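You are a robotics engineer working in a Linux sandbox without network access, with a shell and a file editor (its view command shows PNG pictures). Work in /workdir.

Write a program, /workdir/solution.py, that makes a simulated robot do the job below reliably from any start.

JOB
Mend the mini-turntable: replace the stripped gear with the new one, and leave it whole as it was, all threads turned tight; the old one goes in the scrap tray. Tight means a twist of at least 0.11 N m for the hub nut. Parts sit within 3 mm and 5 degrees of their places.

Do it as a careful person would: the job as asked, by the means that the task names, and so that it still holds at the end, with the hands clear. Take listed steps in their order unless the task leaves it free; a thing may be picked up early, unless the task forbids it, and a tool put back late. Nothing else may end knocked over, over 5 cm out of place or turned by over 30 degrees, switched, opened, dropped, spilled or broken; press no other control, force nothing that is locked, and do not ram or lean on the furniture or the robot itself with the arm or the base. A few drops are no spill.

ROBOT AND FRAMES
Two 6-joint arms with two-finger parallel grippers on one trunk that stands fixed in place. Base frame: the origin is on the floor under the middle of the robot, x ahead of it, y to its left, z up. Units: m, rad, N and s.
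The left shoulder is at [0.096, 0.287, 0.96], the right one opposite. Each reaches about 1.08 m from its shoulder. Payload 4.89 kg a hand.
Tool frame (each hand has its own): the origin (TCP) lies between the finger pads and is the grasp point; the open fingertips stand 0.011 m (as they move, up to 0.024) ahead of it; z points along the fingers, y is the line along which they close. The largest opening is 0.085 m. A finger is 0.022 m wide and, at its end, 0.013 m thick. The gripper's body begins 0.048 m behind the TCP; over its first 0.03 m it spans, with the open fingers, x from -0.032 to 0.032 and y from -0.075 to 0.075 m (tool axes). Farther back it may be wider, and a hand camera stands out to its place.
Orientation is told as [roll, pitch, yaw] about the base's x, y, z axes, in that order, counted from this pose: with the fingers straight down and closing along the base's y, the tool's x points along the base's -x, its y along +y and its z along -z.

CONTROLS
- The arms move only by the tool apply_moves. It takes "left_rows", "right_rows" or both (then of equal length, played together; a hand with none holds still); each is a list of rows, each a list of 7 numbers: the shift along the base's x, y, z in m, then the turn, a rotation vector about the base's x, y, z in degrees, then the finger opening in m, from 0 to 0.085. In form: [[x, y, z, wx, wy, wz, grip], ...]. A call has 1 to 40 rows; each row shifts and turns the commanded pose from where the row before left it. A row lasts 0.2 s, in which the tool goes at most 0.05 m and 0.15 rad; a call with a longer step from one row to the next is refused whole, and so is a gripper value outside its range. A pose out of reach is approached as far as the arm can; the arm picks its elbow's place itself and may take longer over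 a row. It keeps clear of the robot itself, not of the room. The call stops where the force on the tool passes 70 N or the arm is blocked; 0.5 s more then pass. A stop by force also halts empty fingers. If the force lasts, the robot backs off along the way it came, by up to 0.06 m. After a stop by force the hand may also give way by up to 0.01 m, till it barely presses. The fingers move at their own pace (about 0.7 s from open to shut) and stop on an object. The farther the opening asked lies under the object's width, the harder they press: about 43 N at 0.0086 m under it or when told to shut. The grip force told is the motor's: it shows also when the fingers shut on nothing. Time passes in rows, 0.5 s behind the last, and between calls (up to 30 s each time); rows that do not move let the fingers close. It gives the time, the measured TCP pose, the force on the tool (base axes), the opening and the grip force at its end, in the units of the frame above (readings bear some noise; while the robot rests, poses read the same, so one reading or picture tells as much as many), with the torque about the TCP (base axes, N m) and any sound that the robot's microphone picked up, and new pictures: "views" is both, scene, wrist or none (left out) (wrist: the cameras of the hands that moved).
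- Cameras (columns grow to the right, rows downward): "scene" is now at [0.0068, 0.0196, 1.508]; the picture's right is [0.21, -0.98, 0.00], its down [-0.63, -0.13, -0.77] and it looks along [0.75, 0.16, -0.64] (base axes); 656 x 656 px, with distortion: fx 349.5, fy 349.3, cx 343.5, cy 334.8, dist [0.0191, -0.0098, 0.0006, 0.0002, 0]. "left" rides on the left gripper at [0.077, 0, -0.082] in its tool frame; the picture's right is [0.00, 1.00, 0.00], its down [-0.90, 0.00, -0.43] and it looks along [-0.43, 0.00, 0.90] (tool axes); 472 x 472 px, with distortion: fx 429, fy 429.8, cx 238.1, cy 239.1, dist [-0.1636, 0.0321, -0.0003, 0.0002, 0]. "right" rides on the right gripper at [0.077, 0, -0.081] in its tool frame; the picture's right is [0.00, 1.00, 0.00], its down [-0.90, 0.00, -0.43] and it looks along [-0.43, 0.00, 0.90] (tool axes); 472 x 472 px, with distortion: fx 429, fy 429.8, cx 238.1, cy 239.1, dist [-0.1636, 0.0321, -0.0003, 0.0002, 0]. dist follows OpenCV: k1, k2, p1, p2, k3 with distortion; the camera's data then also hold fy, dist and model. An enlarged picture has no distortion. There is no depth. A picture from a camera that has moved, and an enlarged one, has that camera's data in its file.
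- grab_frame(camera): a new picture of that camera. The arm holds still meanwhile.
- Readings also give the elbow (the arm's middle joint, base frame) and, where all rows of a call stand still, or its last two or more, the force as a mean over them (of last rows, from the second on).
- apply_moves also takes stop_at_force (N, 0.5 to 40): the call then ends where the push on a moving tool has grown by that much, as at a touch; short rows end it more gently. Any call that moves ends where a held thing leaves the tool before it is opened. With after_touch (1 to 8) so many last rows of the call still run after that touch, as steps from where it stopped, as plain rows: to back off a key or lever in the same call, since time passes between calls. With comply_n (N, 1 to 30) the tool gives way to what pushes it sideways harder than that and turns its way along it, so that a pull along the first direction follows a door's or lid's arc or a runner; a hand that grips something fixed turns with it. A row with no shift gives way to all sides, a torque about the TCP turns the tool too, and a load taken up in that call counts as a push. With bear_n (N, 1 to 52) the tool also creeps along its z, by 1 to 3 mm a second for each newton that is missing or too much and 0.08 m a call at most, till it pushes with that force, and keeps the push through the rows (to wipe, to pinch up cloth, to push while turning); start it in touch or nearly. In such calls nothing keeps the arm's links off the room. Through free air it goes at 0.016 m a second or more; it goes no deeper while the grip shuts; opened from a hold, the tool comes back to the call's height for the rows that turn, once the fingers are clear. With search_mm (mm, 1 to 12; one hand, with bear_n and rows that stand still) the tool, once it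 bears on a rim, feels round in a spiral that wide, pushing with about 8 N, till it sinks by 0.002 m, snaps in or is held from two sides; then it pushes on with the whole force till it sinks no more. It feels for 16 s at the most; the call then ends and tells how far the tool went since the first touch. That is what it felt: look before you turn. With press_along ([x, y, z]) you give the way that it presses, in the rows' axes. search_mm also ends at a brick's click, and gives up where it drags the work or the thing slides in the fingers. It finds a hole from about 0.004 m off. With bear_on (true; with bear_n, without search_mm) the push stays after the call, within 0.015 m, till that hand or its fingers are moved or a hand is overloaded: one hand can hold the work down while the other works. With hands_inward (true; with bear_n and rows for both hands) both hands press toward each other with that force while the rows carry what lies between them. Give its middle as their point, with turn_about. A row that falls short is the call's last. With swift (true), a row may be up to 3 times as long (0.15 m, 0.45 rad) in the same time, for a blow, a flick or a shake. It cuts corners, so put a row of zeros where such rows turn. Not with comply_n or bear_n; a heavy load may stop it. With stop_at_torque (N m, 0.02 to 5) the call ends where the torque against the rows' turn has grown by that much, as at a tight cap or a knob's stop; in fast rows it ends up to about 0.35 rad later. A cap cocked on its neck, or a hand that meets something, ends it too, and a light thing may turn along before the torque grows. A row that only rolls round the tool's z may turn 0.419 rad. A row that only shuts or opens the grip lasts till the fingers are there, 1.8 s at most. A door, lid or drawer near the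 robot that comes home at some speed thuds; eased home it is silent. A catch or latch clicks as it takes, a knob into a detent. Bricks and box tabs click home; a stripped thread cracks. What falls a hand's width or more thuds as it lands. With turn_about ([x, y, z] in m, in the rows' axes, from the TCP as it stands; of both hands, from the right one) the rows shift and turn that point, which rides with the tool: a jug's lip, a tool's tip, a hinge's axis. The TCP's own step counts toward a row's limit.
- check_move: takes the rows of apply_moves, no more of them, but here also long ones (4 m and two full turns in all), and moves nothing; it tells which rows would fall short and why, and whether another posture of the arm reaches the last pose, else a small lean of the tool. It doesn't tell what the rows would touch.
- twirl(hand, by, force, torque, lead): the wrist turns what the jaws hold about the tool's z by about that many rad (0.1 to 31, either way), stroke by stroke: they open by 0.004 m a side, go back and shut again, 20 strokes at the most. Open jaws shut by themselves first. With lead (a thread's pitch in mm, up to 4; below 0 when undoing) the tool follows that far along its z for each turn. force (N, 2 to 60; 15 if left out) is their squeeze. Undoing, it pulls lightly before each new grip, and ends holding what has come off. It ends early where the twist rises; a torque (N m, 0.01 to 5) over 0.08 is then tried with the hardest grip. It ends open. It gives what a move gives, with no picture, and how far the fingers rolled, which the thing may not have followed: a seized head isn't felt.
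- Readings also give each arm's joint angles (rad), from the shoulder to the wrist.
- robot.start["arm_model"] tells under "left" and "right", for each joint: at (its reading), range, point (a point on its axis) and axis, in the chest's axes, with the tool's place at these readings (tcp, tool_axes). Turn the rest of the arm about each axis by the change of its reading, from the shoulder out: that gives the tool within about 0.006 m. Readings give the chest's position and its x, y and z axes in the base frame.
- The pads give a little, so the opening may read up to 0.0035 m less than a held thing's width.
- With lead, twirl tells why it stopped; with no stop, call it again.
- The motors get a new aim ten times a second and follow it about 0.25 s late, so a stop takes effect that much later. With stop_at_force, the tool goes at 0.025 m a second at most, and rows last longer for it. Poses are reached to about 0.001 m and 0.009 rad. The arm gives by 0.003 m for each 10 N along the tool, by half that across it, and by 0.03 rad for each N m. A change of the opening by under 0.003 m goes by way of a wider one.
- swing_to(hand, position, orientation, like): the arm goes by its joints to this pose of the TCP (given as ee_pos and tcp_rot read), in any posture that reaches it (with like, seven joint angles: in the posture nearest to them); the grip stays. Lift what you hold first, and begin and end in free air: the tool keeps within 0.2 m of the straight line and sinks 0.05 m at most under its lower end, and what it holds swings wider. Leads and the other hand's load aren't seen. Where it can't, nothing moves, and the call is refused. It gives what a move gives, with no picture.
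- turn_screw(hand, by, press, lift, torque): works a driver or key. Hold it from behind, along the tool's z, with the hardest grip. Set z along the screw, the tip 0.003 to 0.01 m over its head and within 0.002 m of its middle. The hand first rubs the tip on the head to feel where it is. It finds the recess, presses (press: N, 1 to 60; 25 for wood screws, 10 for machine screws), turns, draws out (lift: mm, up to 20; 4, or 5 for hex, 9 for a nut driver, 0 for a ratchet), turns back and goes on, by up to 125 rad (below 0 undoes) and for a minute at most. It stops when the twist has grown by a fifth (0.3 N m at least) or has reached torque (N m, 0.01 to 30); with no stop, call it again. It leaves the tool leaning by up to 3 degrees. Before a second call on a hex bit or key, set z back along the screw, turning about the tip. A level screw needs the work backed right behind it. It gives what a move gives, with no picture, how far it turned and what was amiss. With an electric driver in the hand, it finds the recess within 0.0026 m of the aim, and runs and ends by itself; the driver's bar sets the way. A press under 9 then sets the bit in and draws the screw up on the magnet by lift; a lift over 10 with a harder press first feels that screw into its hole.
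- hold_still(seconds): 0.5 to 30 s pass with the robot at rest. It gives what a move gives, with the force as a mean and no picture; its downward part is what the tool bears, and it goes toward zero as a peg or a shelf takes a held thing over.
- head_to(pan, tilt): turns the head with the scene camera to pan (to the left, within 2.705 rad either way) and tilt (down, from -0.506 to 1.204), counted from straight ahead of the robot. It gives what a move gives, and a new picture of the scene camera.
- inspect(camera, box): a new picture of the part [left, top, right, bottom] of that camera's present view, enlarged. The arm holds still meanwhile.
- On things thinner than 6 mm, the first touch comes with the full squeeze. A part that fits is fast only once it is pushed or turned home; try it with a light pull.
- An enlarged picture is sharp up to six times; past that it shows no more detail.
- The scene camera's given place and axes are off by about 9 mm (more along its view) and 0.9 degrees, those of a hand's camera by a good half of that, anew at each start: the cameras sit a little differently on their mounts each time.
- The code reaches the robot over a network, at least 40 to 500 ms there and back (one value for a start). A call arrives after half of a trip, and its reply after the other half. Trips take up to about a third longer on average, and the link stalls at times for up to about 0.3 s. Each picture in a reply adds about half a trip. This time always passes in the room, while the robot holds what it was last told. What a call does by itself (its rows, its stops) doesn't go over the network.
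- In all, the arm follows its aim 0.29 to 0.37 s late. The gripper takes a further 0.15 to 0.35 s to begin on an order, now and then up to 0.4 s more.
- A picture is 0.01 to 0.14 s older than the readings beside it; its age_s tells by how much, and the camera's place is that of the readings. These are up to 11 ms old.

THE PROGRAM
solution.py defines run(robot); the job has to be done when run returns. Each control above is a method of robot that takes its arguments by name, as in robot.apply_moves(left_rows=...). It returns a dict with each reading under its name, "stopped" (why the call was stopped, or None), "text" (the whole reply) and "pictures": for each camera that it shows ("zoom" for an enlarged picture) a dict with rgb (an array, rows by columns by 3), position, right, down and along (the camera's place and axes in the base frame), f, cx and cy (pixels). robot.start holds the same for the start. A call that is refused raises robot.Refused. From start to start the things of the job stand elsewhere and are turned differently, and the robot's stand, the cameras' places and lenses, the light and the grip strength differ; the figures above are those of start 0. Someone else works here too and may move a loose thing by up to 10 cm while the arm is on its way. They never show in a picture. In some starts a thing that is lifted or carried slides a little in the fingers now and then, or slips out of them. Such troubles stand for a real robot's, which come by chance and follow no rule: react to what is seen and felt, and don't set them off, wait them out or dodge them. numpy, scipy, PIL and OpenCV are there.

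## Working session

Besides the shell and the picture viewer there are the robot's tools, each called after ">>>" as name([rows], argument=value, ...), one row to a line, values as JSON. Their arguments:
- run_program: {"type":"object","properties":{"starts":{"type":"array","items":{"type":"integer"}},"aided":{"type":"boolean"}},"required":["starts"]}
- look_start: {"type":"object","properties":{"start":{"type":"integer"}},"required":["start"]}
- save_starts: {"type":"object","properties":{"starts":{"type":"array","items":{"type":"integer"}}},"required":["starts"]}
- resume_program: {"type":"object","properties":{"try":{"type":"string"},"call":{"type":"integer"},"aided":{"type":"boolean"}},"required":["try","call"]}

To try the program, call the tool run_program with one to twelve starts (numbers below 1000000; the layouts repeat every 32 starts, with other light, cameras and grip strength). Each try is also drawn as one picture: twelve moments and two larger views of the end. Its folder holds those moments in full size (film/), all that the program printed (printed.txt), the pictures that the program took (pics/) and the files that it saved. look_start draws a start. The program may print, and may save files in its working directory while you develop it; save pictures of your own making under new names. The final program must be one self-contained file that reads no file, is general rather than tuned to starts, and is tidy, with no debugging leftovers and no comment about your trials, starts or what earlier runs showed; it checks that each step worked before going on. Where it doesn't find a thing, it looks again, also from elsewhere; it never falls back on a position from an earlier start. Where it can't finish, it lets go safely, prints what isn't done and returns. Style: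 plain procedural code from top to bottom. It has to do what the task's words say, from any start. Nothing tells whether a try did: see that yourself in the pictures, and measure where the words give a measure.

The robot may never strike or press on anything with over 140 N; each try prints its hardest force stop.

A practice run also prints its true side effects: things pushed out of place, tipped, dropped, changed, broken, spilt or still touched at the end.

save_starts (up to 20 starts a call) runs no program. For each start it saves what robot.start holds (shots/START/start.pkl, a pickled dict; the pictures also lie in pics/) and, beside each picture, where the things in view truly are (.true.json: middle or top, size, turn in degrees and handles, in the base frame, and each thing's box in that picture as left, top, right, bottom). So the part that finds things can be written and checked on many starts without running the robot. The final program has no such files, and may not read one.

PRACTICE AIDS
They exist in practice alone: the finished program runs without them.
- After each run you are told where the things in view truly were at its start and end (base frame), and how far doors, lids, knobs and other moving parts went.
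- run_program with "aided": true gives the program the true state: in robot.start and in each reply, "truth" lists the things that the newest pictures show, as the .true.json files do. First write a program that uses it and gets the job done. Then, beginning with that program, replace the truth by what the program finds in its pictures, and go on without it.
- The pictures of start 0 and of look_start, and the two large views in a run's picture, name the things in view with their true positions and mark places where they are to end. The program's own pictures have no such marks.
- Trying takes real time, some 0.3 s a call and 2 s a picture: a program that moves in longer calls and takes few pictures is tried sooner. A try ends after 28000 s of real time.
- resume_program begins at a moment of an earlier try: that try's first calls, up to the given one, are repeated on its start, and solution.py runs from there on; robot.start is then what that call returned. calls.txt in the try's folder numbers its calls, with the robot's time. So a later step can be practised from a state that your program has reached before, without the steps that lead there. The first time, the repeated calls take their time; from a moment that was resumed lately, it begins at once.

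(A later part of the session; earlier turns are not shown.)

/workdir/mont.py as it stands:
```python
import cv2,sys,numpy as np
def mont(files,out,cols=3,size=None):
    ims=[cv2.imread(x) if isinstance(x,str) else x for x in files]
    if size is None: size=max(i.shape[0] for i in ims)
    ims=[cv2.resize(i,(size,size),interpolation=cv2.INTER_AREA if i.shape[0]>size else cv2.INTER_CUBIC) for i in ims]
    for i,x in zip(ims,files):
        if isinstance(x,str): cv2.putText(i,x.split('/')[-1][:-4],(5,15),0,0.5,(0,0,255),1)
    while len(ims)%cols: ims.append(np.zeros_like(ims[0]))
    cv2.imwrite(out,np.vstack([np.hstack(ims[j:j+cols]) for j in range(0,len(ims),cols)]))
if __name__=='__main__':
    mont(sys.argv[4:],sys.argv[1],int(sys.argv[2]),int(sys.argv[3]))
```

```bash
cd /workdir && sed -n 300,570p src/3_job.py
```

```text
# width: between the pads. opening: to come down with. height: of the TCP over the part's foot.
# headings: of the hand on the part. fits: the turns at which the part fits its seat.
# tries: turns to try, in degrees, where it does not go down. spot: where on the board it is best laid.
GEAR_GRIP = dict(width=0.020, opening=0.040, height=0.036, headings=np.radians(range(30, 360, 60)),
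                 fits=np.radians([0, 60, -60, 120, -120, 180]), tries=[0, 3, -3, 6, -6], spot=(0, -0.13))
GRIPS = {
    "nut": dict(width=0.024, opening=0.040, height=0.026, headings=ALL_ROUND, fits=ALL_ROUND,
                tries=[0, 0], spot=(-0.2, 0.095)),
    "platter": dict(width=0.040, opening=0.060, height=0.030, headings=ALL_ROUND, fits=GEAR_GRIP["fits"],
                    tries=sorted(range(-28, 33, 4), key=abs), spot=(-0.25, -0.08)),
    "ring": dict(width=0.054, opening=0.068, height=0.021, headings=ALL_ROUND, fits=ALL_ROUND,
                 tries=[0, 0], spot=(-0.27, 0.045)),
    "bridge": dict(width=0.054, opening=0.068, height=0.021, headings=(0, np.pi), fits=(0, np.pi),
                   tries=[0, 1, -1, 2, -2], spot=(-0.163, 0.025)),
    "old gear": GEAR_GRIP,
    "new gear": GEAR_GRIP,
}

# For pinching a toppled part across its faces: its thickness, and how far the fingertips stay from its axis.
PINCHES = {"nut": (0.014, 0.0), "old gear": (0.008, 0.016), "new gear": (0.008, 0.016)}


def gaps(points, solids):
    """How far each point is from the nearest of some upright solids."""
    nearest = np.full(len(points), np.inf)
    for corners in solids:
        outline = cv2.convexHull(np.float32(corners[:, :2]))[:, 0]
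        sides = np.roll(outline, -1, axis=0) - outline
        outward = sides[:, ::-1] * [1, -1] / (np.linalg.norm(sides, axis=1, keepdims=True) + 1e-9)
        beside = (points[:, :2] @ outward.T - (outline * outward).sum(axis=1)).max(axis=1)
        nearest = np.minimum(nearest, np.maximum(beside, points[:, 2] - corners[:, 2].max()))
    return nearest


def hand_points(opening):
    """Points all through the hand, in its own frame."""
    points = []
    for corners in finger_solids(opening) + HAND_BODY:
        bounds = zip(corners.min(axis=0), corners.max(axis=0))
        spans = [np.linspace(low, high, min(14, int((high - low) / 0.012) + 2)) for low, high in bounds]
        points.append(np.stack(np.meshgrid(*spans), axis=-1).reshape(-1, 3))
    return np.vstack(points)


def part_points(name):
    """Points all through a part, in its own frame."""
    outside = np.vstack([SHAPES[name]["edges"][::2, :3], *SHAPES[name]["solids"]])
    return np.vstack([outside, outside[::3] * [0.6, 0.6, 1], outside[::6] * [0.25, 0.25, 1]])


def in_tray(job, name, pose):
    if "tray" not in job["things"]:
        return False
    points = transform(np.linalg.inv(job["things"]["tray"]) @ pose, part_points(name))
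    return points[:, 2].min() < 0.012 and gaps(points - [0, 0, 1], SHAPES["tray"]["solids"][:1]).max() < 0


def jaws_for(name, part, tool):
    """The part's width between the pads, and the opening to come down with, which passes all of a toppled part."""
    if tilt_of(part) < TOPPLED:
        return GRIPS[name]["width"], GRIPS[name]["opening"]
    if abs(part[:3, 2] @ tool[:3, 1]) > 0.5:
        return PINCHES[name][0], PINCHES[name][0] + 0.018
    return GRIPS[name]["width"], 2 * radius_of(SHAPES[name]) + 0.015


def room_at(job, name, part, tool):
    """The room that the open hand has at a pose, when the part lies at its own.

    At a toppled part the fingers go far to shut, so they need room on the way too.
    """
    width, opening = jaws_for(name, part, tool)
    points = transform(tool, hand_points(opening))
    ground = transform(part, part_points(name))[:, 2].min()
    if points[:, 2].min() < min(ground, job["level"]) - 0.001:
        return -1.0
    if tilt_of(part) > TOPPLED:
        points = transform(tool, np.vstack([hand_points(gap) for gap in np.linspace(width, opening, 5)]))
    return gaps(points, solids_round(job, ground + 0.002, name)).min()


def can_work_at(job, hand, tool):
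    return can_reach(job, hand, tool, above(tool, 0.03), hover_over(job, tool))


def free_spots(job, name):
    """Poses on the board with room for a part, the best first. One that was found toppled gets more room."""
    frame = job["things"]["frame"]
    spots = grid(offset(*GRIPS[name]["spot"]), x=(0.5, 0.02), y=(0.3, 0.02))
    spots = spots[np.argsort(np.linalg.norm(spots[:, :2, 3] - GRIPS[name]["spot"], axis=1))]
    footprint = part_points(name) * [1, 1, 0]
    others = solids_round(job, job["level"], name) + job["blocked"]
    room, found = 0.03 if job["held"] and job["toppled"] else 0.016, []
    for spot in spots:
        points = transform(spot, footprint)
        if gaps(points - [0, 0, 1], [solid(BOARD_OUTLINE, 0, 0)]).max() < 0.008 - room:
            if gaps(transform(frame, points), others).min() > room:
                found.append(frame @ spot)
        if len(found) == 16:
            break
    return found


def goals_for(job, name, destination):
    """The poses at which a part may end on the spindle, in the tray or on the board, the best first."""
    things = job["things"]
    if destination == "spindle":
        seat = offset(*things["base"][:3, 3], yaw=yaw_of(job["homes"][name]))
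        return [seat @ offset(z=SEATS[name] + PILOT * (name == "nut"), yaw=turn) for turn in GRIPS[name]["fits"]]
    if destination == "tray":
        return [things["tray"] @ offset(z=TRAY_FLOOR, yaw=turn) for turn in ALL_ROUND]
    turns = GRIPS[name]["fits"] if name == "bridge" else ALL_ROUND
    return [spot @ offset(yaw=turn) for spot in free_spots(job, name) for turn in turns]


def resting(name, hold, goal):
    """The held part's pose at a goal. Where the hand cannot lean so far, it is tilted; a pinched one stays toppled."""
    tool = goal @ np.linalg.inv(hold)
    if abs(tool[2, 1]) > 0.5:
        tool = offset(yaw=yaw_of(tool))
    lean = np.arctan2(-tool[2, 0], tool[2, 2])
    tool = tool @ offset(pitch=np.clip(lean, *LEAN_LIMITS) - lean)
    points = np.vstack([hand_points(GRIPS[name]["width"]), transform(hold, part_points(name))])
    x, y = (goal - tool @ hold)[:2, 3]
    return offset(x, y, goal[2, 3] - transform(tool, points)[:, 2].min()) @ tool @ hold


def choose_goal(job, hand, name, hold, goals, start):
    """The pose to which the hand can bring a part that it holds so, or None.

    Of the goals at the best place, the one that asks the least turn from the hand's start is taken.
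    """
    places = [tuple(goal[:2, 3].round(4)) for goal in goals]
    turns = [0 if on_spindle(job, goal) else abs(wrapped(yaw_of(goal) - yaw_of(start) - yaw_of(hold)))
             for goal in goals]
    for index in np.lexsort((turns, [places.index(place) for place in places])):
        goal = goals[index] if on_spindle(job, goals[index]) else resting(name, hold, goals[index])
        tool = goal @ np.linalg.inv(hold)
        if can_work_at(job, hand, tool) and room_at(job, name, goal, tool) > 0.003:
            return goal
    return None


def standing_grips(name, leans):
    """Poses of the hand on a standing part, each with its cost. The fingertips go equally deep in all."""
    grip = GRIPS[name]
    for lean in leans:
        height = grip["height"] - 0.024 + 0.012 * np.cos(lean) + 0.011 * abs(np.sin(lean))
        for heading in grip["headings"]:
            yield offset(z=height, yaw=heading) @ offset(pitch=lean) @ offset(z=0.012), 2 * abs(lean)


def toppled_grips(name, part):
    """Poses of the hand on a toppled part, with the pads level; the cost is the tilt that the part keeps.

    Fingers that lean over a gear's disc take the hub nearer its end.
    """
    width = GRIPS[name]["width"]
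    ground = transform(part, part_points(name))[:, 2].min()
    overhang = max(0, radius_of(SHAPES[name]) - width / 2)
    for heading, way in ((0, 1), (np.pi, -1)):
        for pitch in (-0.5, -0.25, 0, 0.25, 0.5, 0.75):
            lean = pitch + way * tilt_of(part)
            past_end = overhang * np.tan(np.clip(abs(lean) - np.pi / 2, 0, 1.3)) - 0.006
            pose = offset(z=top_of(name) + past_end, yaw=heading) @ offset(pitch=lean) @ offset(z=0.012)
            lowest = transform(part @ pose, np.vstack(finger_solids(width)))[:, 2].min()
            back = max(0, ground + 0.002 - lowest) / np.cos(pitch)
            if past_end < 0.005:
                yield pose @ offset(z=back), 4 * max(0.5, abs(lean - np.clip(lean, *LEAN_LIMITS)))
    if np.sin(tilt_of(part)) > 0.7:
        yield from pinches(name, part)


def pinches(name, part):
    """Poses of the hand across a toppled part's faces. They cannot right it, but get it away from what it lies by."""
    thickness, distance = PINCHES[name]
    for lean in (0, 0.3, -0.3):
        tips = offset(z=thickness / 2, yaw=lean) @ offset(x=distance, pitch=tilt_of(part))
        for heading in (np.pi / 2, -np.pi / 2):
            yield tips @ offset(z=0.024, yaw=heading), 5.6


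def choose_grip(job, name, destination):
    """The hand, and its pose in the part's frame, that brings a part to a destination, or None.

    Work on the spindle is done upright with the main hand. Far places are reached by
    leaning the hand about the line of its pads, so that the part stays level.
    """
    part = job["things"][name]
    upright = destination == "spindle" or on_spindle(job, part)
    grips = toppled_grips(name, part) if tilt_of(part) > TOPPLED else standing_grips(name, [0] if upright else LEANS)
    options = []
    for pose, cost in grips:
        tool = part @ pose
        room = room_at(job, name, part, tool)
        if room < (0.003 if destination == "spindle" else -0.002):
            continue
        misses = sum(np.linalg.norm(step_between(tool, miss) * [1, 1, 1, 0.04, 0.04, 0.04]) < 0.01
                     for miss in job["misses"])
        cost += tilt_of(tool) + 2 * abs(tool[2, 1]) + misses + 60 * max(0, 0.012 - room) + 600 * max(0, 0.003 - room)
        for hand in [job["main"]] if upright else HANDS:
            twist = abs(wrapped(yaw_of(tool) - bearing(job, hand, part)))
            options.append((cost + 0.2 * twist + 1.5 * (hand != job["main"]), hand, pose))
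    goals = goals_for(job, name, destination)
    for _, hand, pose in sorted(options, key=lambda option: option[0]):
        if can_work_at(job, hand, part @ pose):
            if choose_goal(job, hand, name, np.linalg.inv(pose), goals, part @ pose) is not None:
                return hand, pose
    return None


# ---------------------------------------------------------------------------
# Taking, carrying and laying down
# ---------------------------------------------------------------------------

TOUCH = 4.0  # N
OVER_BOARD, OVER_THINGS, BESIDE_THINGS = 0.025, 0.015, 0.018  # the room kept round a carried part


def lies_askew(job, part):
    return not lies_flat(job, part) and not on_spindle(job, part)


def missed(job, name, why):
    """Note a grip that failed; the part is to be looked for afresh."""
    job["misses"].append(hand_pose(job))
    forget(job, name)
    raise RuntimeError(why)


def come_down_on(job, name, grip):
    """Bring the open fingers round a part. One that lies askew is less well known, so they go deeper."""
    part = job["things"][name]
    _, job["grip"] = jaws_for(name, part, part @ grip)
    travel_to(job, hover_over(job, part @ grip))
    deeper = 0.003 * lies_askew(job, part)
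    if not deeper:
        confirm(job, name, look(job))
    tool = job["things"][name] @ grip
    go_to(job, above(tool, 0.03))
    if feel_to(job, above(tool, -deeper), TOUCH) > 0.0035 + deeper:
        missed(job, name, "the fingers met something on their way down")
    if not deeper and apart(tool, hand_pose(job)) > 0.0008:
        go_to(job, offset(*(tool - job["aim"])[:2, 3]) @ job["aim"])


def shut_on(job, name, grip):
    """Shut the fingers on a part and note how it sits in them."""
    part = job["things"][name]
    job["width"], _ = jaws_for(name, part, part @ grip)
    set_grip(job, 0)
    if not holding(job, job["width"]):
        missed(job, name, "the fingers did not get hold of it")
    del job["things"][name]
    if on_spindle(job, part):
        job["homes"].setdefault(name, part)
    job["held"], job["hold"], job["toppled"] = name, np.linalg.inv(grip), tilt_of(part) > TOPPLED
    job["hold"][[0, 2], 3] = (np.linalg.inv(hand_pose(job)) @ part)[[0, 2], 3]


def carrying_rise(job, tool):
    """How much higher than at this pose the hand must be to carry its part clear of everything."""
    points = np.vstack([hand_points(job["width"]), transform(job["hold"], part_points(job["held"]))])
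    points = transform(tool, points)
    rise = job["level"] + OVER_BOARD - points[:, 2].min()
    for corners in solids_round(job, job["level"]):
        near = gaps(points - [0, 0, 1], [corners]) < BESIDE_THINGS
        if near.any():
            rise = max(rise, corners[:, 2].max() + OVER_THINGS - points[near, 2].min())
    return rise
```

```bash
cd /workdir && cat src/2_arm.py; cat x_wedge.py; cat src/9_dev.py
```

```text
# ---------------------------------------------------------------------------
# Moving the arms
# ---------------------------------------------------------------------------
# All that is known is kept in the dict "job"; new_job tells what it holds.
# A step that does not work raises RuntimeError.

HANDS = ("left", "right")
WIDE_OPEN = 0.085
TRAVEL_HEIGHT = 0.14  # of the empty hand's TCP over the board
JOINT_MARGIN = 0.17
EASY_REACH = 0.68  # from the arm's root: there the hand can lean to any side


def command(job, control, **arguments):
    """Run one of the robot's controls and keep its readings."""
    try:
        reply = getattr(job["robot"], control)(**arguments)
    except job["robot"].Refused as refusal:
        raise RuntimeError(str(refusal)) from refusal
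    job["readings"].update(reply)
    return reply


def reading(job, name):
    return job["readings"][f"{job['hand']}_{name}"]


def hand_pose(job):
    """The hand's pose; with no turn, the fingers point down and the camera looks along x."""
    pose = offset(*reading(job, "ee_pos"))
    pose[:3, :3] = Rotation.from_euler("xyz", reading(job, "tcp_rot")).as_matrix()
    return pose


def raised(pose, height):
    return offset(z=height) @ pose


def arm_root(job, hand):
    return job["chest"] @ offset(*job["arms"][hand]["point"][0])


def bearing(job, hand, pose):
    """The direction from the arm's root to a pose."""
    x, y = pose[:2, 3] - arm_root(job, hand)[:2, 3]
    return np.arctan2(y, x)


def joints_for(job, hand, goal):
    """The joint angles that put the hand at a pose, or None if it is out of reach."""
    arm = job["arms"][hand]
    points, axes, at = (np.array(arm[key]) for key in ("point", "axis", "at"))
    low, high = np.array(arm["range"]).T
    home = offset(*arm["tcp"])
    home[:3, :3] = np.array(arm["tool_axes"]).T * [-1, 1, -1]
    swing = wrapped(bearing(job, hand, goal) - bearing(job, hand, job["chest"] @ home))
    goal = np.linalg.inv(job["chest"]) @ goal
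    angles = at.copy()
    angles[0] += swing * axes[0, 2]
    angles[-1] += wrapped(yaw_of(goal) - yaw_of(home) - swing) * axes[-1, 2]
    for _ in range(20):
        chain, lines = np.eye(4), []
        for point, axis, turn in zip(points, axes, angles - at):
            lines.append([chain[:3, :3] @ point + chain[:3, 3], chain[:3, :3] @ axis])
            link = np.eye(4)
            link[:3, :3] = cv2.Rodrigues(axis * turn)[0]
            link[:3, 3] = point - link[:3, :3] @ point
            chain = chain @ link
        reached, lines = chain @ home, np.array(lines)
        miss = step_between(reached, goal)
        if np.linalg.norm(miss) < 0.0005:
            angles[-1] = wrapped(angles[-1])
            return angles if low[-1] + JOINT_MARGIN < angles[-1] < high[-1] - JOINT_MARGIN else None
        slopes = np.c_[np.cross(lines[:, 1], reached[:3, 3] - lines[:, 0]), lines[:, 1]]
        step = slopes @ np.linalg.solve(slopes.T @ slopes + 1e-4 * np.eye(6), miss)
        angles += step / max(1, 2.5 * abs(step).max())
        margin = np.minimum(JOINT_MARGIN, (high - low) / 2)
        angles[:-1] = np.clip(angles, low + margin, high - margin)[:-1]
    return None


def can_reach(job, hand, *poses):
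    return all(joints_for(job, hand, pose) is not None for pose in poses)


def holding(job, width):
    return abs(reading(job, "grip_width") - width) < 0.004


def way_to(job, goal, length):
    """The poses along a straight line to a pose, turning the way that the wrist can."""
    hand, start = job["hand"], job["aim"]
    turn = wrapped(yaw_of(goal) - yaw_of(start))
    angles = joints_for(job, hand, goal)
    if angles is not None:
        uprights = np.array(job["arms"][hand]["axis"])[[0, -1], 2]
        by_joints = (angles - reading(job, "joint angles"))[[0, -1]] @ uprights
        turn = by_joints + wrapped(turn - by_joints)
    first, last = (step_between(np.eye(4), offset(yaw=-yaw_of(pose)) @ pose)[3:] for pose in (start, goal))
    shift = goal[:3, 3] - start[:3, 3]
    count = int(max(np.linalg.norm(shift) / length, np.hypot(turn, np.linalg.norm(last - first)) / 0.13)) + 1
    return [offset(*start[:3, 3] + share * shift, yaw=yaw_of(start) + share * turn)
            @ offset(0, 0, 0, *first + share * (last - first)) for share in np.arange(1, count + 1) / count]


def follow(job, way, **options):
    """Move the hand through these poses. Gives why the move was stopped, or None."""
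    poses = [job["aim"], *way, way[-1]]
    steps = [step_between(one, other) for one, other in zip(poses, poses[1:])]
    rows = [np.r_[step[:3], np.degrees(step[3:]), job["grip"]].round(6).tolist() for step in steps]
    for first in range(0, len(rows), 40):
        stopped = command(job, "apply_moves", **{job["hand"] + "_rows": rows[first:first + 40]}, **options)["stopped"]
        job["aim"] = hand_pose(job)
        if job["held"] and ("left the tool" in str(stopped) or not holding(job, job["width"])):
            job["lost at"], job["held"] = hand_pose(job) @ job["hold"], None
            raise RuntimeError("it slipped out of the fingers")
        if stopped:
            return stopped
    # A miss is part drift and part jitter of the joints, so half of it is believed.
    job["aim"] = offset(*0.5 * step_between(way[-1], hand_pose(job))[:3]) @ way[-1]
    return None


def set_grip(job, opening):
    job["grip"] = opening
    follow(job, [job["aim"]])


def go_to(job, goal, within=0.002):
    """Move through free air, and correct a miss of more than within."""
    for _ in range(3):
        stopped = follow(job, way_to(job, goal, 0.04))
        if stopped:
            raise RuntimeError(stopped)
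        miss = abs(step_between(goal, hand_pose(job)))
        if miss[3:].max() > 0.012:
            job["aim"] = hand_pose(job)
        elif miss[:3].max() < within:
            return
    if miss[:3].max() > 0.003 or miss[3:].max() > 0.03:
        raise RuntimeError("the hand did not get to its place")


def feel_to(job, goal, force, length=0.005):
    """Go straight to a pose, but stop at a touch. Gives how far short of it the hand was stopped."""
    if follow(job, way_to(job, goal, length), stop_at_force=force):
        return np.linalg.norm(step_between(goal, hand_pose(job))[:3])
    return 0.0


def legs_to(job, goal):
    """The poses on the way to a goal. The hand cannot turn at arm's length, so it turns first or is drawn in."""
    hand, start = job["hand"], job["aim"]
    if can_reach(job, hand, *way_to(job, goal, 0.04)):
        return [goal]
    turned = offset(*(start - goal)[:3, 3]) @ goal
    if can_reach(job, hand, *way_to(job, turned, 0.04)):
        return [turned, goal]
    drawn_in = []
    for pose in (start, goal):
        outward = pose[:2, 3] - arm_root(job, hand)[:2, 3]
        drawn_in.append(offset(*outward * min(0, EASY_REACH / np.linalg.norm(outward) - 1)) @ pose)
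    return drawn_in + [goal]


def travel_to(job, goal):
    """Move the empty hand high over the board."""
    for leg in legs_to(job, goal):
        go_to(job, leg)


def above(tool, height):
    """A pose over another in the plane of the pads, from which the fingers pass by a part's sides."""
    up = np.array([0, 0, 1]) - tool[2, 1] * tool[:3, 1]
    return offset(*height * up / np.linalg.norm(up)) @ tool


def hover_over(job, tool):
    """Where the hand waits and looks before it comes down to a pose."""
    back = max(0.04, (job["level"] + TRAVEL_HEIGHT - tool[2, 3] - 0.03) / tool[2, 2])
    return above(tool, 0.03) @ offset(z=back)


def back_away(job):
    """Take the open hand off a part and up to where it can travel."""
    tool = job["aim"]
    if tool[2, 3] < job["level"] + TRAVEL_HEIGHT - 0.005:
        go_to(job, above(tool, 0.03), 0.003)
        go_to(job, hover_over(job, tool))


def park(job):
    """Take the hand at work away to the front of its own arm's root."""
    travel_to(job, arm_root(job, job["hand"]) @ offset(x=0.38, z=0.17))


def take_up(job, hand):
    """Make this the hand at work."""
    job["hand"], job["grip"] = hand, WIDE_OPEN
    job["aim"] = hand_pose(job)


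def use_hand(job, hand):
    if hand != job["hand"]:
        park(job)
        take_up(job, hand)

# practice: lay toppled parts against things, then let the program recover them
_RND = np.random.default_rng()
def topple(job, name):
    part = job["things"][name]; hand = job["main"]; use_hand(job, hand)
    lean = 1.05
    h = GRIPS[name]["height"] - 0.024 + 0.012 * np.cos(lean) + 0.011 * np.sin(lean)
    for heading in _RND.permutation(GRIPS[name]["headings"]):
        grip = offset(z=h, yaw=heading) @ offset(pitch=lean) @ offset(z=0.012)
        tool = part @ grip
        if can_work_at(job, hand, tool) and room_at(job, name, part, tool) > 0.003: break
    else:
        print("cannot topple"); return False
    for _ in range(40):
        end = offset(*tool[:3, 3], yaw=_RND.uniform(-3, 3)) @ offset(pitch=lean - 1.5)
        if can_work_at(job, hand, end) and room_at(job, name, part, raised(end, 0.01)) > 0.003: break
    else:
        print("cannot topple"); return False
    come_down_on(job, name, grip); shut_on(job, name, grip); lift(job)
    pts = np.vstack([hand_points(0.02), transform(job["hold"], part_points(name))])
    end = raised(end, job["level"] - transform(end, pts)[:, 2].min())
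    carry_over(job, end); feel_to(job, end, 4); release(job); back_away(job); forget(job, name)
    return True
def wedge(job, name, on_base):
    if not topple(job, name): return
    search_lost(job, name); part = job["things"][name]; hand = job["main"]
    if np.sin(tilt_of(part)) < 0.7: print("not toppled"); return
    grip = next(g for g, _ in pinches(name, part) if can_work_at(job, hand, part @ g))
    come_down_on(job, name, grip); shut_on(job, name, grip); lift(job)
    base = job["things"]["base"]; flat = offset(pitch=-tilt_of(part)); pts = part_points(name)
    for _ in range(20000):
        x, y = _RND.uniform(-1, 1, 2) * (0.05 if on_base else 0.2)
        if on_base and np.hypot(x, y) > 0.045: continue
        goal = base @ offset(x, y, yaw=_RND.uniform(-4, 4)) @ flat
        ground = job["level"] + (0.019 if on_base else 0)
        goal = raised(goal, ground - transform(goal, pts)[:, 2].min()); P = transform(goal, pts)
        if gaps(transform(np.linalg.inv(base), P) - [0, 0, 1], [solid(BOARD_OUTLINE, 0, 0)]).max() > -0.02: continue
        if not 0.001 < gaps(P, solids_round(job, ground + 0.002)).min() < 0.003: continue
        tool = goal @ np.linalg.inv(job["hold"])
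        if not can_work_at(job, hand, tool) or room_at(job, name, goal, tool) < 0.003: continue
        if max(room_at(job, name, goal, goal @ g) for g, c in toppled_grips(name, goal) if c != 5.6) < 0.001: break
    else:
        print("no place"); lay(job, "board"); return
    carry_over(job, tool); feel_to(job, raised(tool, -0.002), 3, 0.003)
    job["lost at"], job["held"] = goal, None
    set_grip(job, 0.03); back_away(job)
    print("WEDGED", name, _f(np.linalg.inv(base) @ goal))
def practise(job):
    GEAR_GRIP["spot"] = (-0.14, -0.11)
    def attempt(name, on_base):
        try: wedge(job, name, on_base)
        except (RuntimeError, StopIteration) as e: print("dev", e); let_go(job)
        _shut = globals()["shut_on"]
        def shut(job, n, g):
            print("   grip", "pinch" if abs(g[2, 1]) > 0.5 else "plain", "on tilt %.0f" % np.degrees(tilt_of(job["things"][n]))); _shut(job, n, g)
        globals()["shut_on"] = shut
        try: carry(job, name, "board"); print("RECOVERED", name)
        finally: globals()["shut_on"] = _shut
    lay(job, pick_up(job, "new gear", "board"))
    attempt("new gear", True); attempt("new gear", False)
    GRIPS["nut"]["spot"] = (0.0, -0.125); lay(job, pick_up(job, "nut", "board"))
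    attempt("nut", _RND.random() < 0.4)
    GEAR_GRIP["spot"] = (0, -0.13)
STEPS.insert(3, ("practice", practise))


# ======== development logging ========
import pickle, time, traceback
_N = [0]; _TRUTH = {}
_NAMES = {"nut": "hub nut", "platter": "mini-turntable platter", "ring": "slip ring", "bridge": "gear bridge",
          "old gear": "stripped gear", "new gear": "gear", "tray": "scrap tray", "base": "mini-turntable base"}
def _f(p): return '(%.1f %.1f %.1f) yaw %.1f tilt %.1f' % (*(p[:3, 3] * 1000), np.degrees(yaw_of(p)), np.degrees(tilt_of(p)))
def _t(name):
    t = _TRUTH.get(_NAMES.get(name))
    return '' if not t else ' TRUE %s foot %s yaw %s tilt %s' % ((t.get('centre') or t.get('top'))[:2], t.get('foot_top_z', [0])[0], t.get('yaw'), t.get('tilt'))
_print = print; _OUT = open('log.txt', 'w')
def print(*a, file=None):
    if file is None: _print(*a)
    _print(*a, file=_OUT, flush=True)
def _log(job, *a): _print('[%d %.0fs]' % (_N[0], job['readings']['clock']), *a, file=_OUT, flush=True)
_command = command
def command(job, control, **k):
    r = _command(job, control, **k); _N[0] += 1
    for t in r.get('truth') or []: _TRUTH[t['name']] = t
    sounds = [l for l in r['text'].split('\n') if 'sound' in l or 'heard' in l]
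    if r.get('stopped') or sounds or control == 'twirl':
        _log(job, '   ', control, _f(hand_pose(job)), 'w %.1f' % (1000 * reading(job, 'grip_width')), r.get('fingers rolled', ''), 'TOUCH' if 'as much as was asked' in str(r.get('stopped')) else 'SPIRAL ' + str(r.get('stopped'))[30:75] if 'search_mm' in k else r.get('stopped'), sounds or '', reading(job, 'wrist_force'), 'aim', _f(job['aim'])[:21])
    if control == 'grab_frame':
        np.save('cam_%03d.npy' % _N[0], np.array([hand_pose(job), job['cameras'][job['hand']], np.eye(4) * reading(job, 'grip_width')]))
        cv2.imwrite('cam_%03d.png' % _N[0], r['pictures'][job['hand']]['rgb'][:, :, ::-1])
        pickle.dump(({k: v for k, v in r['pictures'][job['hand']].items() if k != 'rgb'}, r.get('truth'), {k: v for k, v in job.items() if k != 'robot' and k != 'readings'}), open('cam_%03d.pkl' % _N[0], 'wb'))
    return r
def _wrap(name, before=None, after=None):
    fn = globals()[name]
    def w(*a, **k):
        if before: before(*a, **k)
        r = fn(*a, **k)
        if after: after(r, *a, **k)
        return r
    globals()[name] = w
_Q = []
def _save(job, tag):
    pickle.dump({k: v for k, v in job.items() if k not in ('robot', 'readings')}, open('state_%03d_%s.pkl' % (_N[0], tag.replace(' ', '_')), 'wb'))
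_wrap('quality', after=lambda r, *a: _Q.append(round(float(r), 2)))
def _q():
    q = _Q[-5:]; _Q.clear(); return 'q%s' % q
_wrap('find_board', after=lambda r, job: _log(job, 'board', _f(r), _q()))
_wrap('calibrate', after=lambda r, job, *a: _log(job, 'calibrated', job['hand'], _f(r), np.round(job['cameras'][job['hand']][:3, 3] * 1000, 1), _q(), _t('nut')))
_wrap('search', after=lambda r, job, names, near: [_log(job, 'search', n, _f(job['things'][n]), _q(), _t(n)) for n in names])
_wrap('confirm', after=lambda r, job, n, v: _log(job, '  confirm', n, 'True', _f(job['things'][n]), _q(), _t(n)))
_wrap('check_hold', before=lambda job, v: _log(job, '  hold was', _f(job['hold'])), after=lambda r, job, v: _log(job, '  hold', r, _f(job['hold']), _q(), '=>', _f(hand_pose(job) @ job['hold']), _t(job['held'])))
_wrap('check_axis', after=lambda r, job, v: _log(job, '  axis', _f(job['things']['base']), _q(), _t('base')))
_wrap('search_lost', before=lambda job, n: (_log(job, 'FALLEN', n, _f(job['lost at'])), _save(job, 'fallen_' + n)), after=lambda r, job, n: _log(job, 'found', n, _f(job['things'][n]), _t(n)))
_wrap('match_fallen', after=lambda r, *a: print('   any way', _f(r[0]), round(r[1], 2), _q() and '', file=_OUT))
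_wrap('shut_on', after=lambda r, job, n, g: _log(job, '  shut', job['hand'], _f(hand_pose(job)), 'w %.1f' % (1000 * reading(job, 'grip_width')), reading(job, 'finger_force')))
_wrap('release', before=lambda job: _log(job, '  release', _f(hand_pose(job) @ job['hold']), reading(job, 'wrist_force')))
_wrap('carry', before=lambda job, n, d: (_log(job, 'CARRY', n, d), _save(job, n + '_' + d)))
_wrap('undo_nut', before=lambda job: (_log(job, 'UNDO'), _save(job, 'undo')))
_wrap('screw_on', before=lambda job: (_log(job, 'TIGHTEN'), _save(job, 'tighten')))
_run = run
def run(robot):
    t = time.time()
    try: _run(robot)
    except Exception: print(traceback.format_exc())
    print('real %.0f s, cpu %.0f s, calls %d' % (time.time() - t, time.process_time(), _N[0]))
```

```bash
cd /workdir && ls runs | tail -8; ls runs/039* | head; d=$(ls -d runs/039*17* | head -1); echo $d; grep -n "WEDGED" $d/log.txt; 
```

```text
038_start20019
038_start20020
038_start20021
038_start20022
039_start12
039_start17
039_start22
039_start4
runs/039_start12:
calls.txt
cam_006.npy
cam_006.pkl
cam_006.png
cam_009.npy
cam_009.pkl
cam_009.png
cam_011.npy
cam_011.pkl
runs/039_start17
81:WEDGED new gear (74.2 -115.9 25.8) yaw -62.2 tilt 122.9
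150:WEDGED nut (-166.7 -59.8 11.7) yaw -89.2 tilt 84.4
```

```bash
cd /workdir && python3 check_run.py 038; cat check_run.py; cat lg.sh
```

```text
"""Montages of a batch: the stack just before the platter goes on, the nut, the tray."""
import glob,sys,cv2,numpy as np
from mont import mont
def inner(p):
    for f in reversed(p):
        im=cv2.imread(f); h=cv2.cvtColor(im,cv2.COLOR_BGR2HSV)[140:330,130:350]
        g=((h[...,0]>48)&(h[...,0]<85)&(h[...,1]>80)).mean(); o=((h[...,0]>4)&(h[...,0]<14)&(h[...,1]>170)).mean()
        if g>0.1 and o>0.02: return f
    return p[0]
a=[];b=[];c=[]
for d in sorted(glob.glob(f'runs/{sys.argv[1]}_start*')):
    p=sorted(glob.glob(d+'/pics/*.png'))
    a.append(inner(p));b.append(p[-2]);c.append(p[-1])
mont(a,'m_inner.png',4,400);mont(b+c,'m_end.png',6,280)
#!/bin/bash
sed -e 's/stopped in row \([0-9]*\) ([a-z]* hand): the held thing left the tool; the commanded pose is now the measured one/SLIP row \1/' -e 's/apply_moves/mv/' -e 's/tilt 0.0 //g' -e 's/ y[a]*$//' -e 's/  */ /g' "$@" | cut -c1-170
```

```bash
cd /workdir && sed -n 55,215p runs/039_start17/log.txt | ./lg.sh
```

```text
 any way (567.3 249.0 791.8) yaw -38.7 tilt 125.3 0.92 
[126 463s] found new gear (567.3 249.0 791.8) yaw 24.2 tilt 125.3 TRUE [0.556, 0.243] foot 0.752 yaw 23.0 tilt 123
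dev the fingers did not get hold of it
[133 506s] CARRY new gear board
[133 506s] FALLEN new gear (567.3 249.0 791.8) yaw 24.2 tilt 125.3
 any way (558.8 244.3 786.7) yaw -61.5 tilt 54.6 0.16 
 any way (563.9 246.8 790.9) yaw 36.3 tilt 124.6 0.95 
[140 522s] found new gear (563.9 246.8 790.9) yaw 24.5 tilt 124.6 TRUE [0.552, 0.242] foot 0.752 yaw 24.0 tilt 123
 grip plain on tilt 125
[145 562s] shut left (534.5 233.9 791.2) yaw 24.7 tilt 28.8 w 23.0 31.2
[148 575s] mv (779.4 44.8 816.3) yaw 75.4 tilt 45.8 w 22.9 TOUCH [0.5, 0.1, 1.3] aim (779.4 44.7 841.8)
[148 575s] release (781.3 52.8 785.2) yaw 75.1 tilt 50.1 [0.5, 0.1, 1.3]
[151 580s] FALLEN new gear (781.3 52.8 765.1) yaw 75.1 tilt 0.0
 any way (783.4 60.1 764.7) yaw -164.8 tilt 0.1 0.59 
[159 596s] found new gear (783.4 60.1 764.7) yaw -164.8 TRUE [0.784, 0.06] foot 0.765 yaw -105.0 tilt 0
RECOVERED new gear
[161 612s] confirm new gear True (783.4 60.1 764.7) yaw -165.4 q[0.6] TRUE [0.784, 0.06] foot 0.765 yaw -105.0 tilt 0
[164 618s] shut left (776.0 52.7 797.2) yaw -135.2 tilt 60.2 w 19.7 32.2
[167 630s] mv (776.8 52.5 803.3) yaw 18.3 tilt 25.9 w 19.7 TOUCH [0.2, -0.1, 0.4] aim (776.4 52.9 828.8)
[167 630s] release (806.9 62.4 790.6) yaw -11.6 tilt 86.1 [0.2, -0.1, 0.4]
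[170 634s] FALLEN new gear (806.9 62.4 765.1) yaw -11.6 tilt 0.0
 any way (791.1 47.1 781.6) yaw -177.5 tilt 30.7 0.08 
 any way (797.3 54.8 791.9) yaw -73.3 tilt 122.9 0.94 
[177 648s] found new gear (797.3 54.8 791.9) yaw 20.2 tilt 122.9 TRUE [0.785, 0.05] foot 0.744 yaw 152.0 tilt 122
[181 684s] shut left (787.2 52.3 828.3) yaw 110.3 tilt 0.4 w 11.3 31.8
[184 696s] mv (736.2 105.5 829.1) yaw -17.4 tilt 0.1 w 8.1 TOUCH [0.2, -0.2, 0.9] aim (735.4 106.1 851.8)
WEDGED new gear (74.2 -115.9 25.8) yaw -62.2 tilt 122.9
[187 700s] CARRY new gear board
[187 700s] FALLEN new gear (730.5 94.8 790.9) yaw -107.3 tilt 122.9
 any way (743.7 119.6 767.0) yaw -147.5 tilt 29.4 0.17 
 any way (735.9 111.8 792.4) yaw 160.0 tilt 106.7 0.91 
[196 716s] found new gear (735.9 111.8 792.4) yaw -109.4 tilt 106.7 TRUE [0.741, 0.126] foot 0.75 yaw 6.0 tilt 104
 grip pinch on tilt 107
[200 750s] shut left (737.5 118.6 828.2) yaw -19.4 tilt 0.2 w 7.9 31.4
[203 759s] mv (782.2 60.6 828.0) yaw -14.8 tilt 0.1 w 7.9 TOUCH [-0.1, 0.7, -0.3] aim (782.7 60.8 852.1)
[203 759s] release (780.8 52.2 792.2) yaw -104.8 tilt 106.7 [-0.1, 0.7, -0.3]
[206 764s] FALLEN new gear (780.8 52.2 765.1) yaw -104.8 tilt 0.0
 any way (779.0 80.9 787.4) yaw 106.1 tilt 53.6 0.16 
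 any way (776.3 75.8 791.6) yaw 177.8 tilt 123.7 0.98 
[213 777s] found new gear (776.3 75.8 791.6) yaw -119.3 tilt 123.7 TRUE [0.783, 0.087] foot 0.752 yaw 61.0 tilt 123
 grip pinch on tilt 124
new gear: the fingers did not get hold of it; trying again
[220 818s] FALLEN new gear (776.3 75.8 791.6) yaw -119.3 tilt 123.7
 any way (783.1 86.9 786.5) yaw -104.0 tilt 54.1 0.19 
 any way (780.1 82.0 790.3) yaw 117.6 tilt 123.1 0.98 
[228 832s] found new gear (780.1 82.0 790.3) yaw -120.4 tilt 123.1 TRUE [0.787, 0.093] foot 0.752 yaw 61.0 tilt 123
 grip pinch on tilt 123
new gear: the fingers did not get hold of it; trying again
[235 876s] FALLEN new gear (780.1 82.0 790.3) yaw -120.4 tilt 123.1
 any way (791.6 106.8 786.5) yaw -172.9 tilt 53.8 0.18 
 any way (788.9 102.0 792.5) yaw 127.5 tilt 125.5 0.96 
[242 889s] found new gear (788.9 102.0 792.5) yaw -113.4 tilt 125.5 TRUE [0.794, 0.113] foot 0.752 yaw 67.0 tilt 123
 grip pinch on tilt 125
new gear: the fingers did not get hold of it; trying again
[249 932s] FALLEN new gear (788.9 102.0 792.5) yaw -113.4 tilt 125.5
 any way (794.1 111.3 786.7) yaw 126.9 tilt 54.6 0.2 
 any way (791.5 106.7 791.6) yaw -175.6 tilt 126.7 0.95 
[257 947s] found new gear (791.5 106.7 791.6) yaw -114.4 tilt 126.7 TRUE [0.797, 0.118] foot 0.752 yaw 67.0 tilt 123
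 grip pinch on tilt 127
[261 985s] shut left (787.5 121.2 825.4) yaw -14.1 tilt 14.1 w 11.5 32.1
[264 994s] mv (781.9 66.0 829.0) yaw -2.2 tilt 0.4 w 8.3 TOUCH [0.5, -0.1, 0.4] aim (782.6 64.6 852.2)
[264 994s] release (780.4 53.0 794.1) yaw -75.0 tilt 127.1 [0.5, -0.1, 0.4]
[267 999s] FALLEN new gear (780.4 53.0 765.1) yaw -75.0 tilt 0.0
 any way (788.4 84.0 786.3) yaw -175.9 tilt 55.3 0.14 
 any way (787.5 77.4 791.7) yaw -118.2 tilt 120.1 0.98 
[274 1012s] found new gear (787.5 77.4 791.7) yaw -86.4 tilt 120.1 TRUE [0.788, 0.091] foot 0.744 yaw 46.0 tilt 122
 grip pinch on tilt 120
[278 1051s] shut left (787.2 88.5 827.0) yaw 3.8 tilt 0.3 w 11.8 32.0
[281 1059s] mv (778.4 63.2 829.2) yaw 14.9 tilt 0.2 w 7.9 TOUCH [-0.1, 0.1, 0.8] aim (778.3 63.4 850.6)
[281 1059s] release (780.8 52.1 793.8) yaw -75.1 tilt 119.9 [-0.1, 0.1, 0.8]
[284 1063s] FALLEN new gear (780.8 52.1 765.1) yaw -75.1 tilt 0.0
 any way (774.9 80.1 786.7) yaw -43.7 tilt 56.2 0.16 
 any way (775.6 74.1 791.9) yaw -43.8 tilt 124.2 0.95 
[291 1077s] found new gear (775.6 74.1 791.9) yaw -75.9 tilt 124.2 TRUE [0.773, 0.087] foot 0.744 yaw 57.0 tilt 122
 grip plain on tilt 124
[297 1116s] shut left (767.8 104.6 791.0) yaw -75.8 tilt 14.1 w 20.2 31.9
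[300 1126s] mv (785.4 69.0 815.5) yaw -105.0 tilt 45.9 w 20.2 TOUCH [0.8, 0.0, 0.2] aim (785.5 68.5 839.7)
[300 1126s] release (781.1 53.0 788.7) yaw -105.0 tilt 64.0 [0.8, 0.0, 0.2]
[303 1131s] FALLEN new gear (781.1 53.0 765.1) yaw -105.0 tilt 0.0
 any way (778.5 40.5 764.8) yaw -14.5 tilt 0.1 0.61 
[310 1147s] found new gear (778.5 40.5 764.8) yaw -14.5 TRUE [0.778, 0.041] foot 0.765 yaw -75.0 tilt 0
RECOVERED new gear
[312 1164s] confirm nut True (686.5 438.6 765.1) yaw 135.0 q[0.88] TRUE [0.687, 0.439] foot 0.765 yaw -13.0 tilt 0
[316 1172s] shut left (686.0 439.4 791.7) yaw 15.1 tilt 0.1 w 23.7 32.2
[319 1183s] release (672.0 141.2 765.1) yaw 135.1 tilt 0.1 [-0.3, 0.4, 3.6]
[323 1188s] confirm nut True (672.2 141.1 765.1) yaw 135.1 q[0.92] TRUE [0.672, 0.141] foot 0.765 yaw -14.0 tilt 0
[325 1194s] confirm nut True (672.3 141.6 765.1) yaw 135.1 q[0.91] TRUE [0.672, 0.141] foot 0.765 yaw -14.0 tilt 0
[329 1202s] shut left (664.6 134.3 788.5) yaw -134.9 tilt 60.1 w 23.6 31.7
[332 1214s] release (675.8 153.8 779.0) yaw -28.7 tilt 85.9 [0.7, -0.1, 2.6]
[335 1219s] FALLEN nut (675.8 153.8 765.1) yaw -28.7 tilt 0.0
 any way (671.5 141.2 767.5) yaw 116.2 tilt 20.1 0.47 
 any way (677.9 150.4 777.2) yaw 98.1 tilt 84.4 0.78 
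[342 1234s] found nut (677.9 150.4 777.2) yaw 62.1 tilt 84.4 TRUE [0.675, 0.146] foot 0.762 yaw 151.0 tilt 90
[346 1273s] shut left (674.2 143.9 799.2) yaw 152.3 tilt 0.1 w 14.1 31.9
[349 1286s] mv (604.0 309.5 799.1) yaw -43.9 tilt 0.2 w 14.1 TOUCH [0.5, 0.8, 0.6] aim (604.5 309.2 823.6)
WEDGED nut (-166.7 -59.8 11.7) yaw -89.2 tilt 84.4
[352 1290s] CARRY nut board
[352 1290s] FALLEN nut (599.9 304.9 776.8) yaw -134.2 tilt 84.4
 any way (601.0 309.7 766.5) yaw 143.4 tilt 21.0 0.5 
 any way (599.2 306.4 777.1) yaw 54.5 tilt 85.9 0.8 
[359 1304s] found nut (599.2 306.4 777.1) yaw -135.5 tilt 85.9 TRUE [0.604, 0.31] foot 0.763 yaw -44.0 tilt 90
 grip pinch on tilt 86
[363 1341s] shut left (604.7 310.8 797.6) yaw -45.3 w 13.7 31.6
[366 1349s] mv (593.3 229.8 797.5) yaw -44.9 tilt 0.1 w 13.7 TOUCH [0.2, 0.2, 0.0] aim (592.5 230.1 821.9)
[366 1349s] release (587.8 225.4 777.0) yaw -134.9 tilt 85.8 [0.2, 0.2, 0.0]
[369 1353s] FALLEN nut (587.8 225.4 765.1) yaw -134.9 tilt 0.0
 any way (592.2 229.3 765.5) yaw 144.0 tilt 15.8 0.52 
 any way (589.0 226.2 777.4) yaw -8.0 tilt 85.6 0.76 
[376 1367s] found nut (589.0 226.2 777.4) yaw -135.4 tilt 85.6 TRUE [0.593, 0.23] foot 0.763 yaw -45.0 tilt 90
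[379 1399s] mv (596.9 234.5 789.8) yaw -135.3 tilt 14.4 w 38.4 TOUCH [1.3, 0.6, 0.9] aim (598.1 234.4 822.9)
 grip plain on tilt 86
[380 1401s] shut left (597.0 234.3 791.0) yaw -135.3 tilt 14.4 w 23.3 32.5
[383 1411s] mv (582.3 222.2 789.5) yaw -135.1 tilt 45.8 w 23.3 TOUCH [1.1, 0.5, 0.3] aim (582.2 221.8 813.7)
[383 1411s] release (586.6 226.5 772.9) yaw -135.1 tilt 25.5 [1.1, 0.5, 0.3]
[386 1416s] FALLEN nut (586.6 226.5 765.1) yaw -135.1 tilt 0.0
 any way (585.2 225.6 764.9) yaw -170.7 tilt 2.3 0.92 
[394 1433s] found nut (585.2 225.6 764.9) yaw -135.1 TRUE [0.586, 0.226] foot 0.765 yaw -33.0 tilt 0
RECOVERED nut
[394 1433s] CARRY new gear spindle
[396 1450s] confirm new gear True (778.4 40.2 764.8) yaw -14.7 q[0.69] TRUE [0.778, 0.041] foot 0.765 yaw -75.0 tilt 0
[401 1458s] shut left (777.8 40.1 801.8) yaw -44.5 tilt 0.2 w 19.6 32.0
[404 1465s] hold was (0.3 0.0 -37.0) yaw 30.0 tilt 0.0
[404 1465s] hold True (0.3 0.1 -37.0) yaw 30.0 q[0.65, 0.65] => (761.2 229.4 863.8) yaw -44.8 tilt 0.2 TRUE [0.761, 0.23] foot 0.864 yaw -105.0 tilt 0
[404 1465s] axis (760.0 228.9 765.1) yaw -45.0 q[0.81] TRUE [0.76, 0.229] foot 0.765 yaw -45.0 tilt 0
[406 1475s] mv (759.5 229.5 828.6) yaw -74.8 tilt 0.3 w 19.6 TOUCH [0.1, -0.1, -0.2] aim (760.0 229.4 890.9)
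[406 1475s] release (759.8 229.2 791.6) yaw -44.8 tilt 0.3 [0.1, -0.1, -0.2]
[410 1480s] axis (760.2 229.1 765.1) yaw -45.0 q[0.82] TRUE [0.76, 0.229] foot 0.765 yaw -45.0 tilt 0
[410 1480s] confirm new gear True (759.9 229.1 790.1) yaw -44.4 q[0.56] TRUE [0.76, 0.229] foot 0.79 yaw -105.0 tilt 0
[410 1480s] CARRY bridge spindle
[412 1482s] confirm bridge True (661.9 361.9 765.1) yaw -44.5 q[0.78] TRUE [0.662, 0.362] foot 0.765 yaw -45.0 tilt 0
[415 1490s] shut left (662.3 362.1 786.9) yaw -44.5 tilt 0.2 w 53.8 31.5
[418 1496s] hold was (-0.2 0.0 -21.8) yaw 0.0 tilt 0.0
[418 1496s] hold True (-0.4 0.0 -21.8) yaw 0.0 q[0.91, 0.95] => (759.3 228.8 864.9) yaw -45.0 tilt 0.2 TRUE [0.759, 0.229] foot 0.864 yaw -45.0 tilt 0
[418 1496s] axis (760.1 229.4 765.1) yaw -45.0 q[0.88] TRUE [0.76, 0.229] foot 0.765 yaw -45.0 tilt 0
[420 1504s] mv (760.9 229.3 832.2) yaw -44.8 tilt 0.2 w 53.8 TOUCH [0.1, 0.4, -0.1] aim (759.9 228.9 875.8)
[421 1511s] mv (759.8 229.3 822.8) yaw -45.4 tilt 0.8 w 53.8 SPIRAL it sank and bears again, or is held from two [0.5, 0.5, 0.5] aim (760.9 229.3 832.2)
[421 1511s] release (759.8 229.8 801.0) yaw -45.4 tilt 0.8 [0.5, 0.5, 0.5]
[425 1515s] axis (760.3 229.4 765.1) yaw -45.0 q[0.89] TRUE [0.76, 0.229] foot 0.765 yaw -45.0 tilt 0
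[425 1515s] confirm bridge True (759.7 229.9 801.1) yaw -45.6 q[0.86] TRUE [0.76, 0.23] foot 0.801 yaw -46.0 tilt 0
[425 1515s] CARRY ring spindle
[427 1519s] confirm ring True (600.5 453.1 765.1) yaw -45.2 q[0.87] TRUE [0.601, 0.453] foot 0.765 yaw -45.0 tilt 0
[430 1526s] shut left (600.5 453.5 786.3) yaw 14.6 tilt 0.2 w 53.7 31.6
[433 1534s] hold was (-0.0 -0.0 -21.2) yaw -60.0 tilt 0.0
[433 1534s] hold True (0.2 0.0 -21.2) yaw -60.0 q[0.79, 0.81] => (760.6 228.7 864.7) yaw -45.4 tilt 0.2 TRUE [0.761, 0.229] foot 0.865 yaw -45.0 tilt 0
[433 1534s] axis (760.0 229.5 765.1) yaw -45.0 q[0.94] TRUE [0.76, 0.229] foot 0.765 yaw -45.0 tilt 0
[435 1542s] mv (759.4 228.9 828.2) yaw 14.6 tilt 0.3 w 53.7 TOUCH [-0.4, 0.2, 0.4] aim (759.7 229.4 875.4)
[435 1542s] release (759.5 228.9 807.0) yaw -45.4 tilt 0.3 [-0.4, 0.2, 0.4]
[439 1547s] axis (760.0 229.3 765.1) yaw -45.0 q[0.93] TRUE [0.76, 0.229] foot 0.765 yaw -45.0 tilt 0
[439 1547s] confirm ring True (759.3 229.2 807.1) yaw -45.4 q[0.83] TRUE [0.759, 0.229] foot 0.807 yaw -45.0 tilt 0
[439 1547s] CARRY platter spindle
[441 1550s] confirm platter True (527.8 349.5 765.1) yaw -44.7 q[0.92] TRUE [0.528, 0.349] foot 0.765 yaw -45.0 tilt 0
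[446 1560s] shut left (528.0 349.5 795.0) yaw -15.0 tilt 0.1 w 41.2 31.6
[449 1568s] hold was (-0.1 0.0 -29.9) yaw -30.0 tilt 0.0
[449 1568s] hold True (-0.2 0.0 -29.9) yaw -30.0 q[0.87, 0.88] => (758.4 229.3 864.3) yaw -44.9 tilt 0.1 TRUE [0.759, 0.229] foot 0.864 yaw -45.0 tilt 0
[449 1568s] axis (760.0 229.3 765.1) yaw -45.0 q[] TRUE [0.76, 0.229] foot 0.765 yaw -45.0 tilt 0
[451 1575s] mv (760.4 229.5 844.7) yaw -14.9 tilt 0.2 w 41.2 TOUCH [-0.6, 0.1, 0.2] aim (759.9 229.4 883.8)
[451 1575s] release (760.2 229.6 814.8) yaw -44.9 tilt 0.2 [-0.6, 0.1, 0.2]
[455 1580s] confirm platter True (760.0 229.4 814.9) yaw -44.9 q[0.9] TRUE [0.76, 0.23] foot 0.815 yaw -45.0 tilt 0
[455 1580s] CARRY nut spindle
[457 1582s] confirm nut True (586.0 225.7 764.9) yaw -135.1 q[0.93] TRUE [0.586, 0.226] foot 0.765 yaw -33.0 tilt 0
[461 1590s] shut left (585.6 226.3 789.9) yaw -14.9 tilt 0.1 w 24.3 31.8
```

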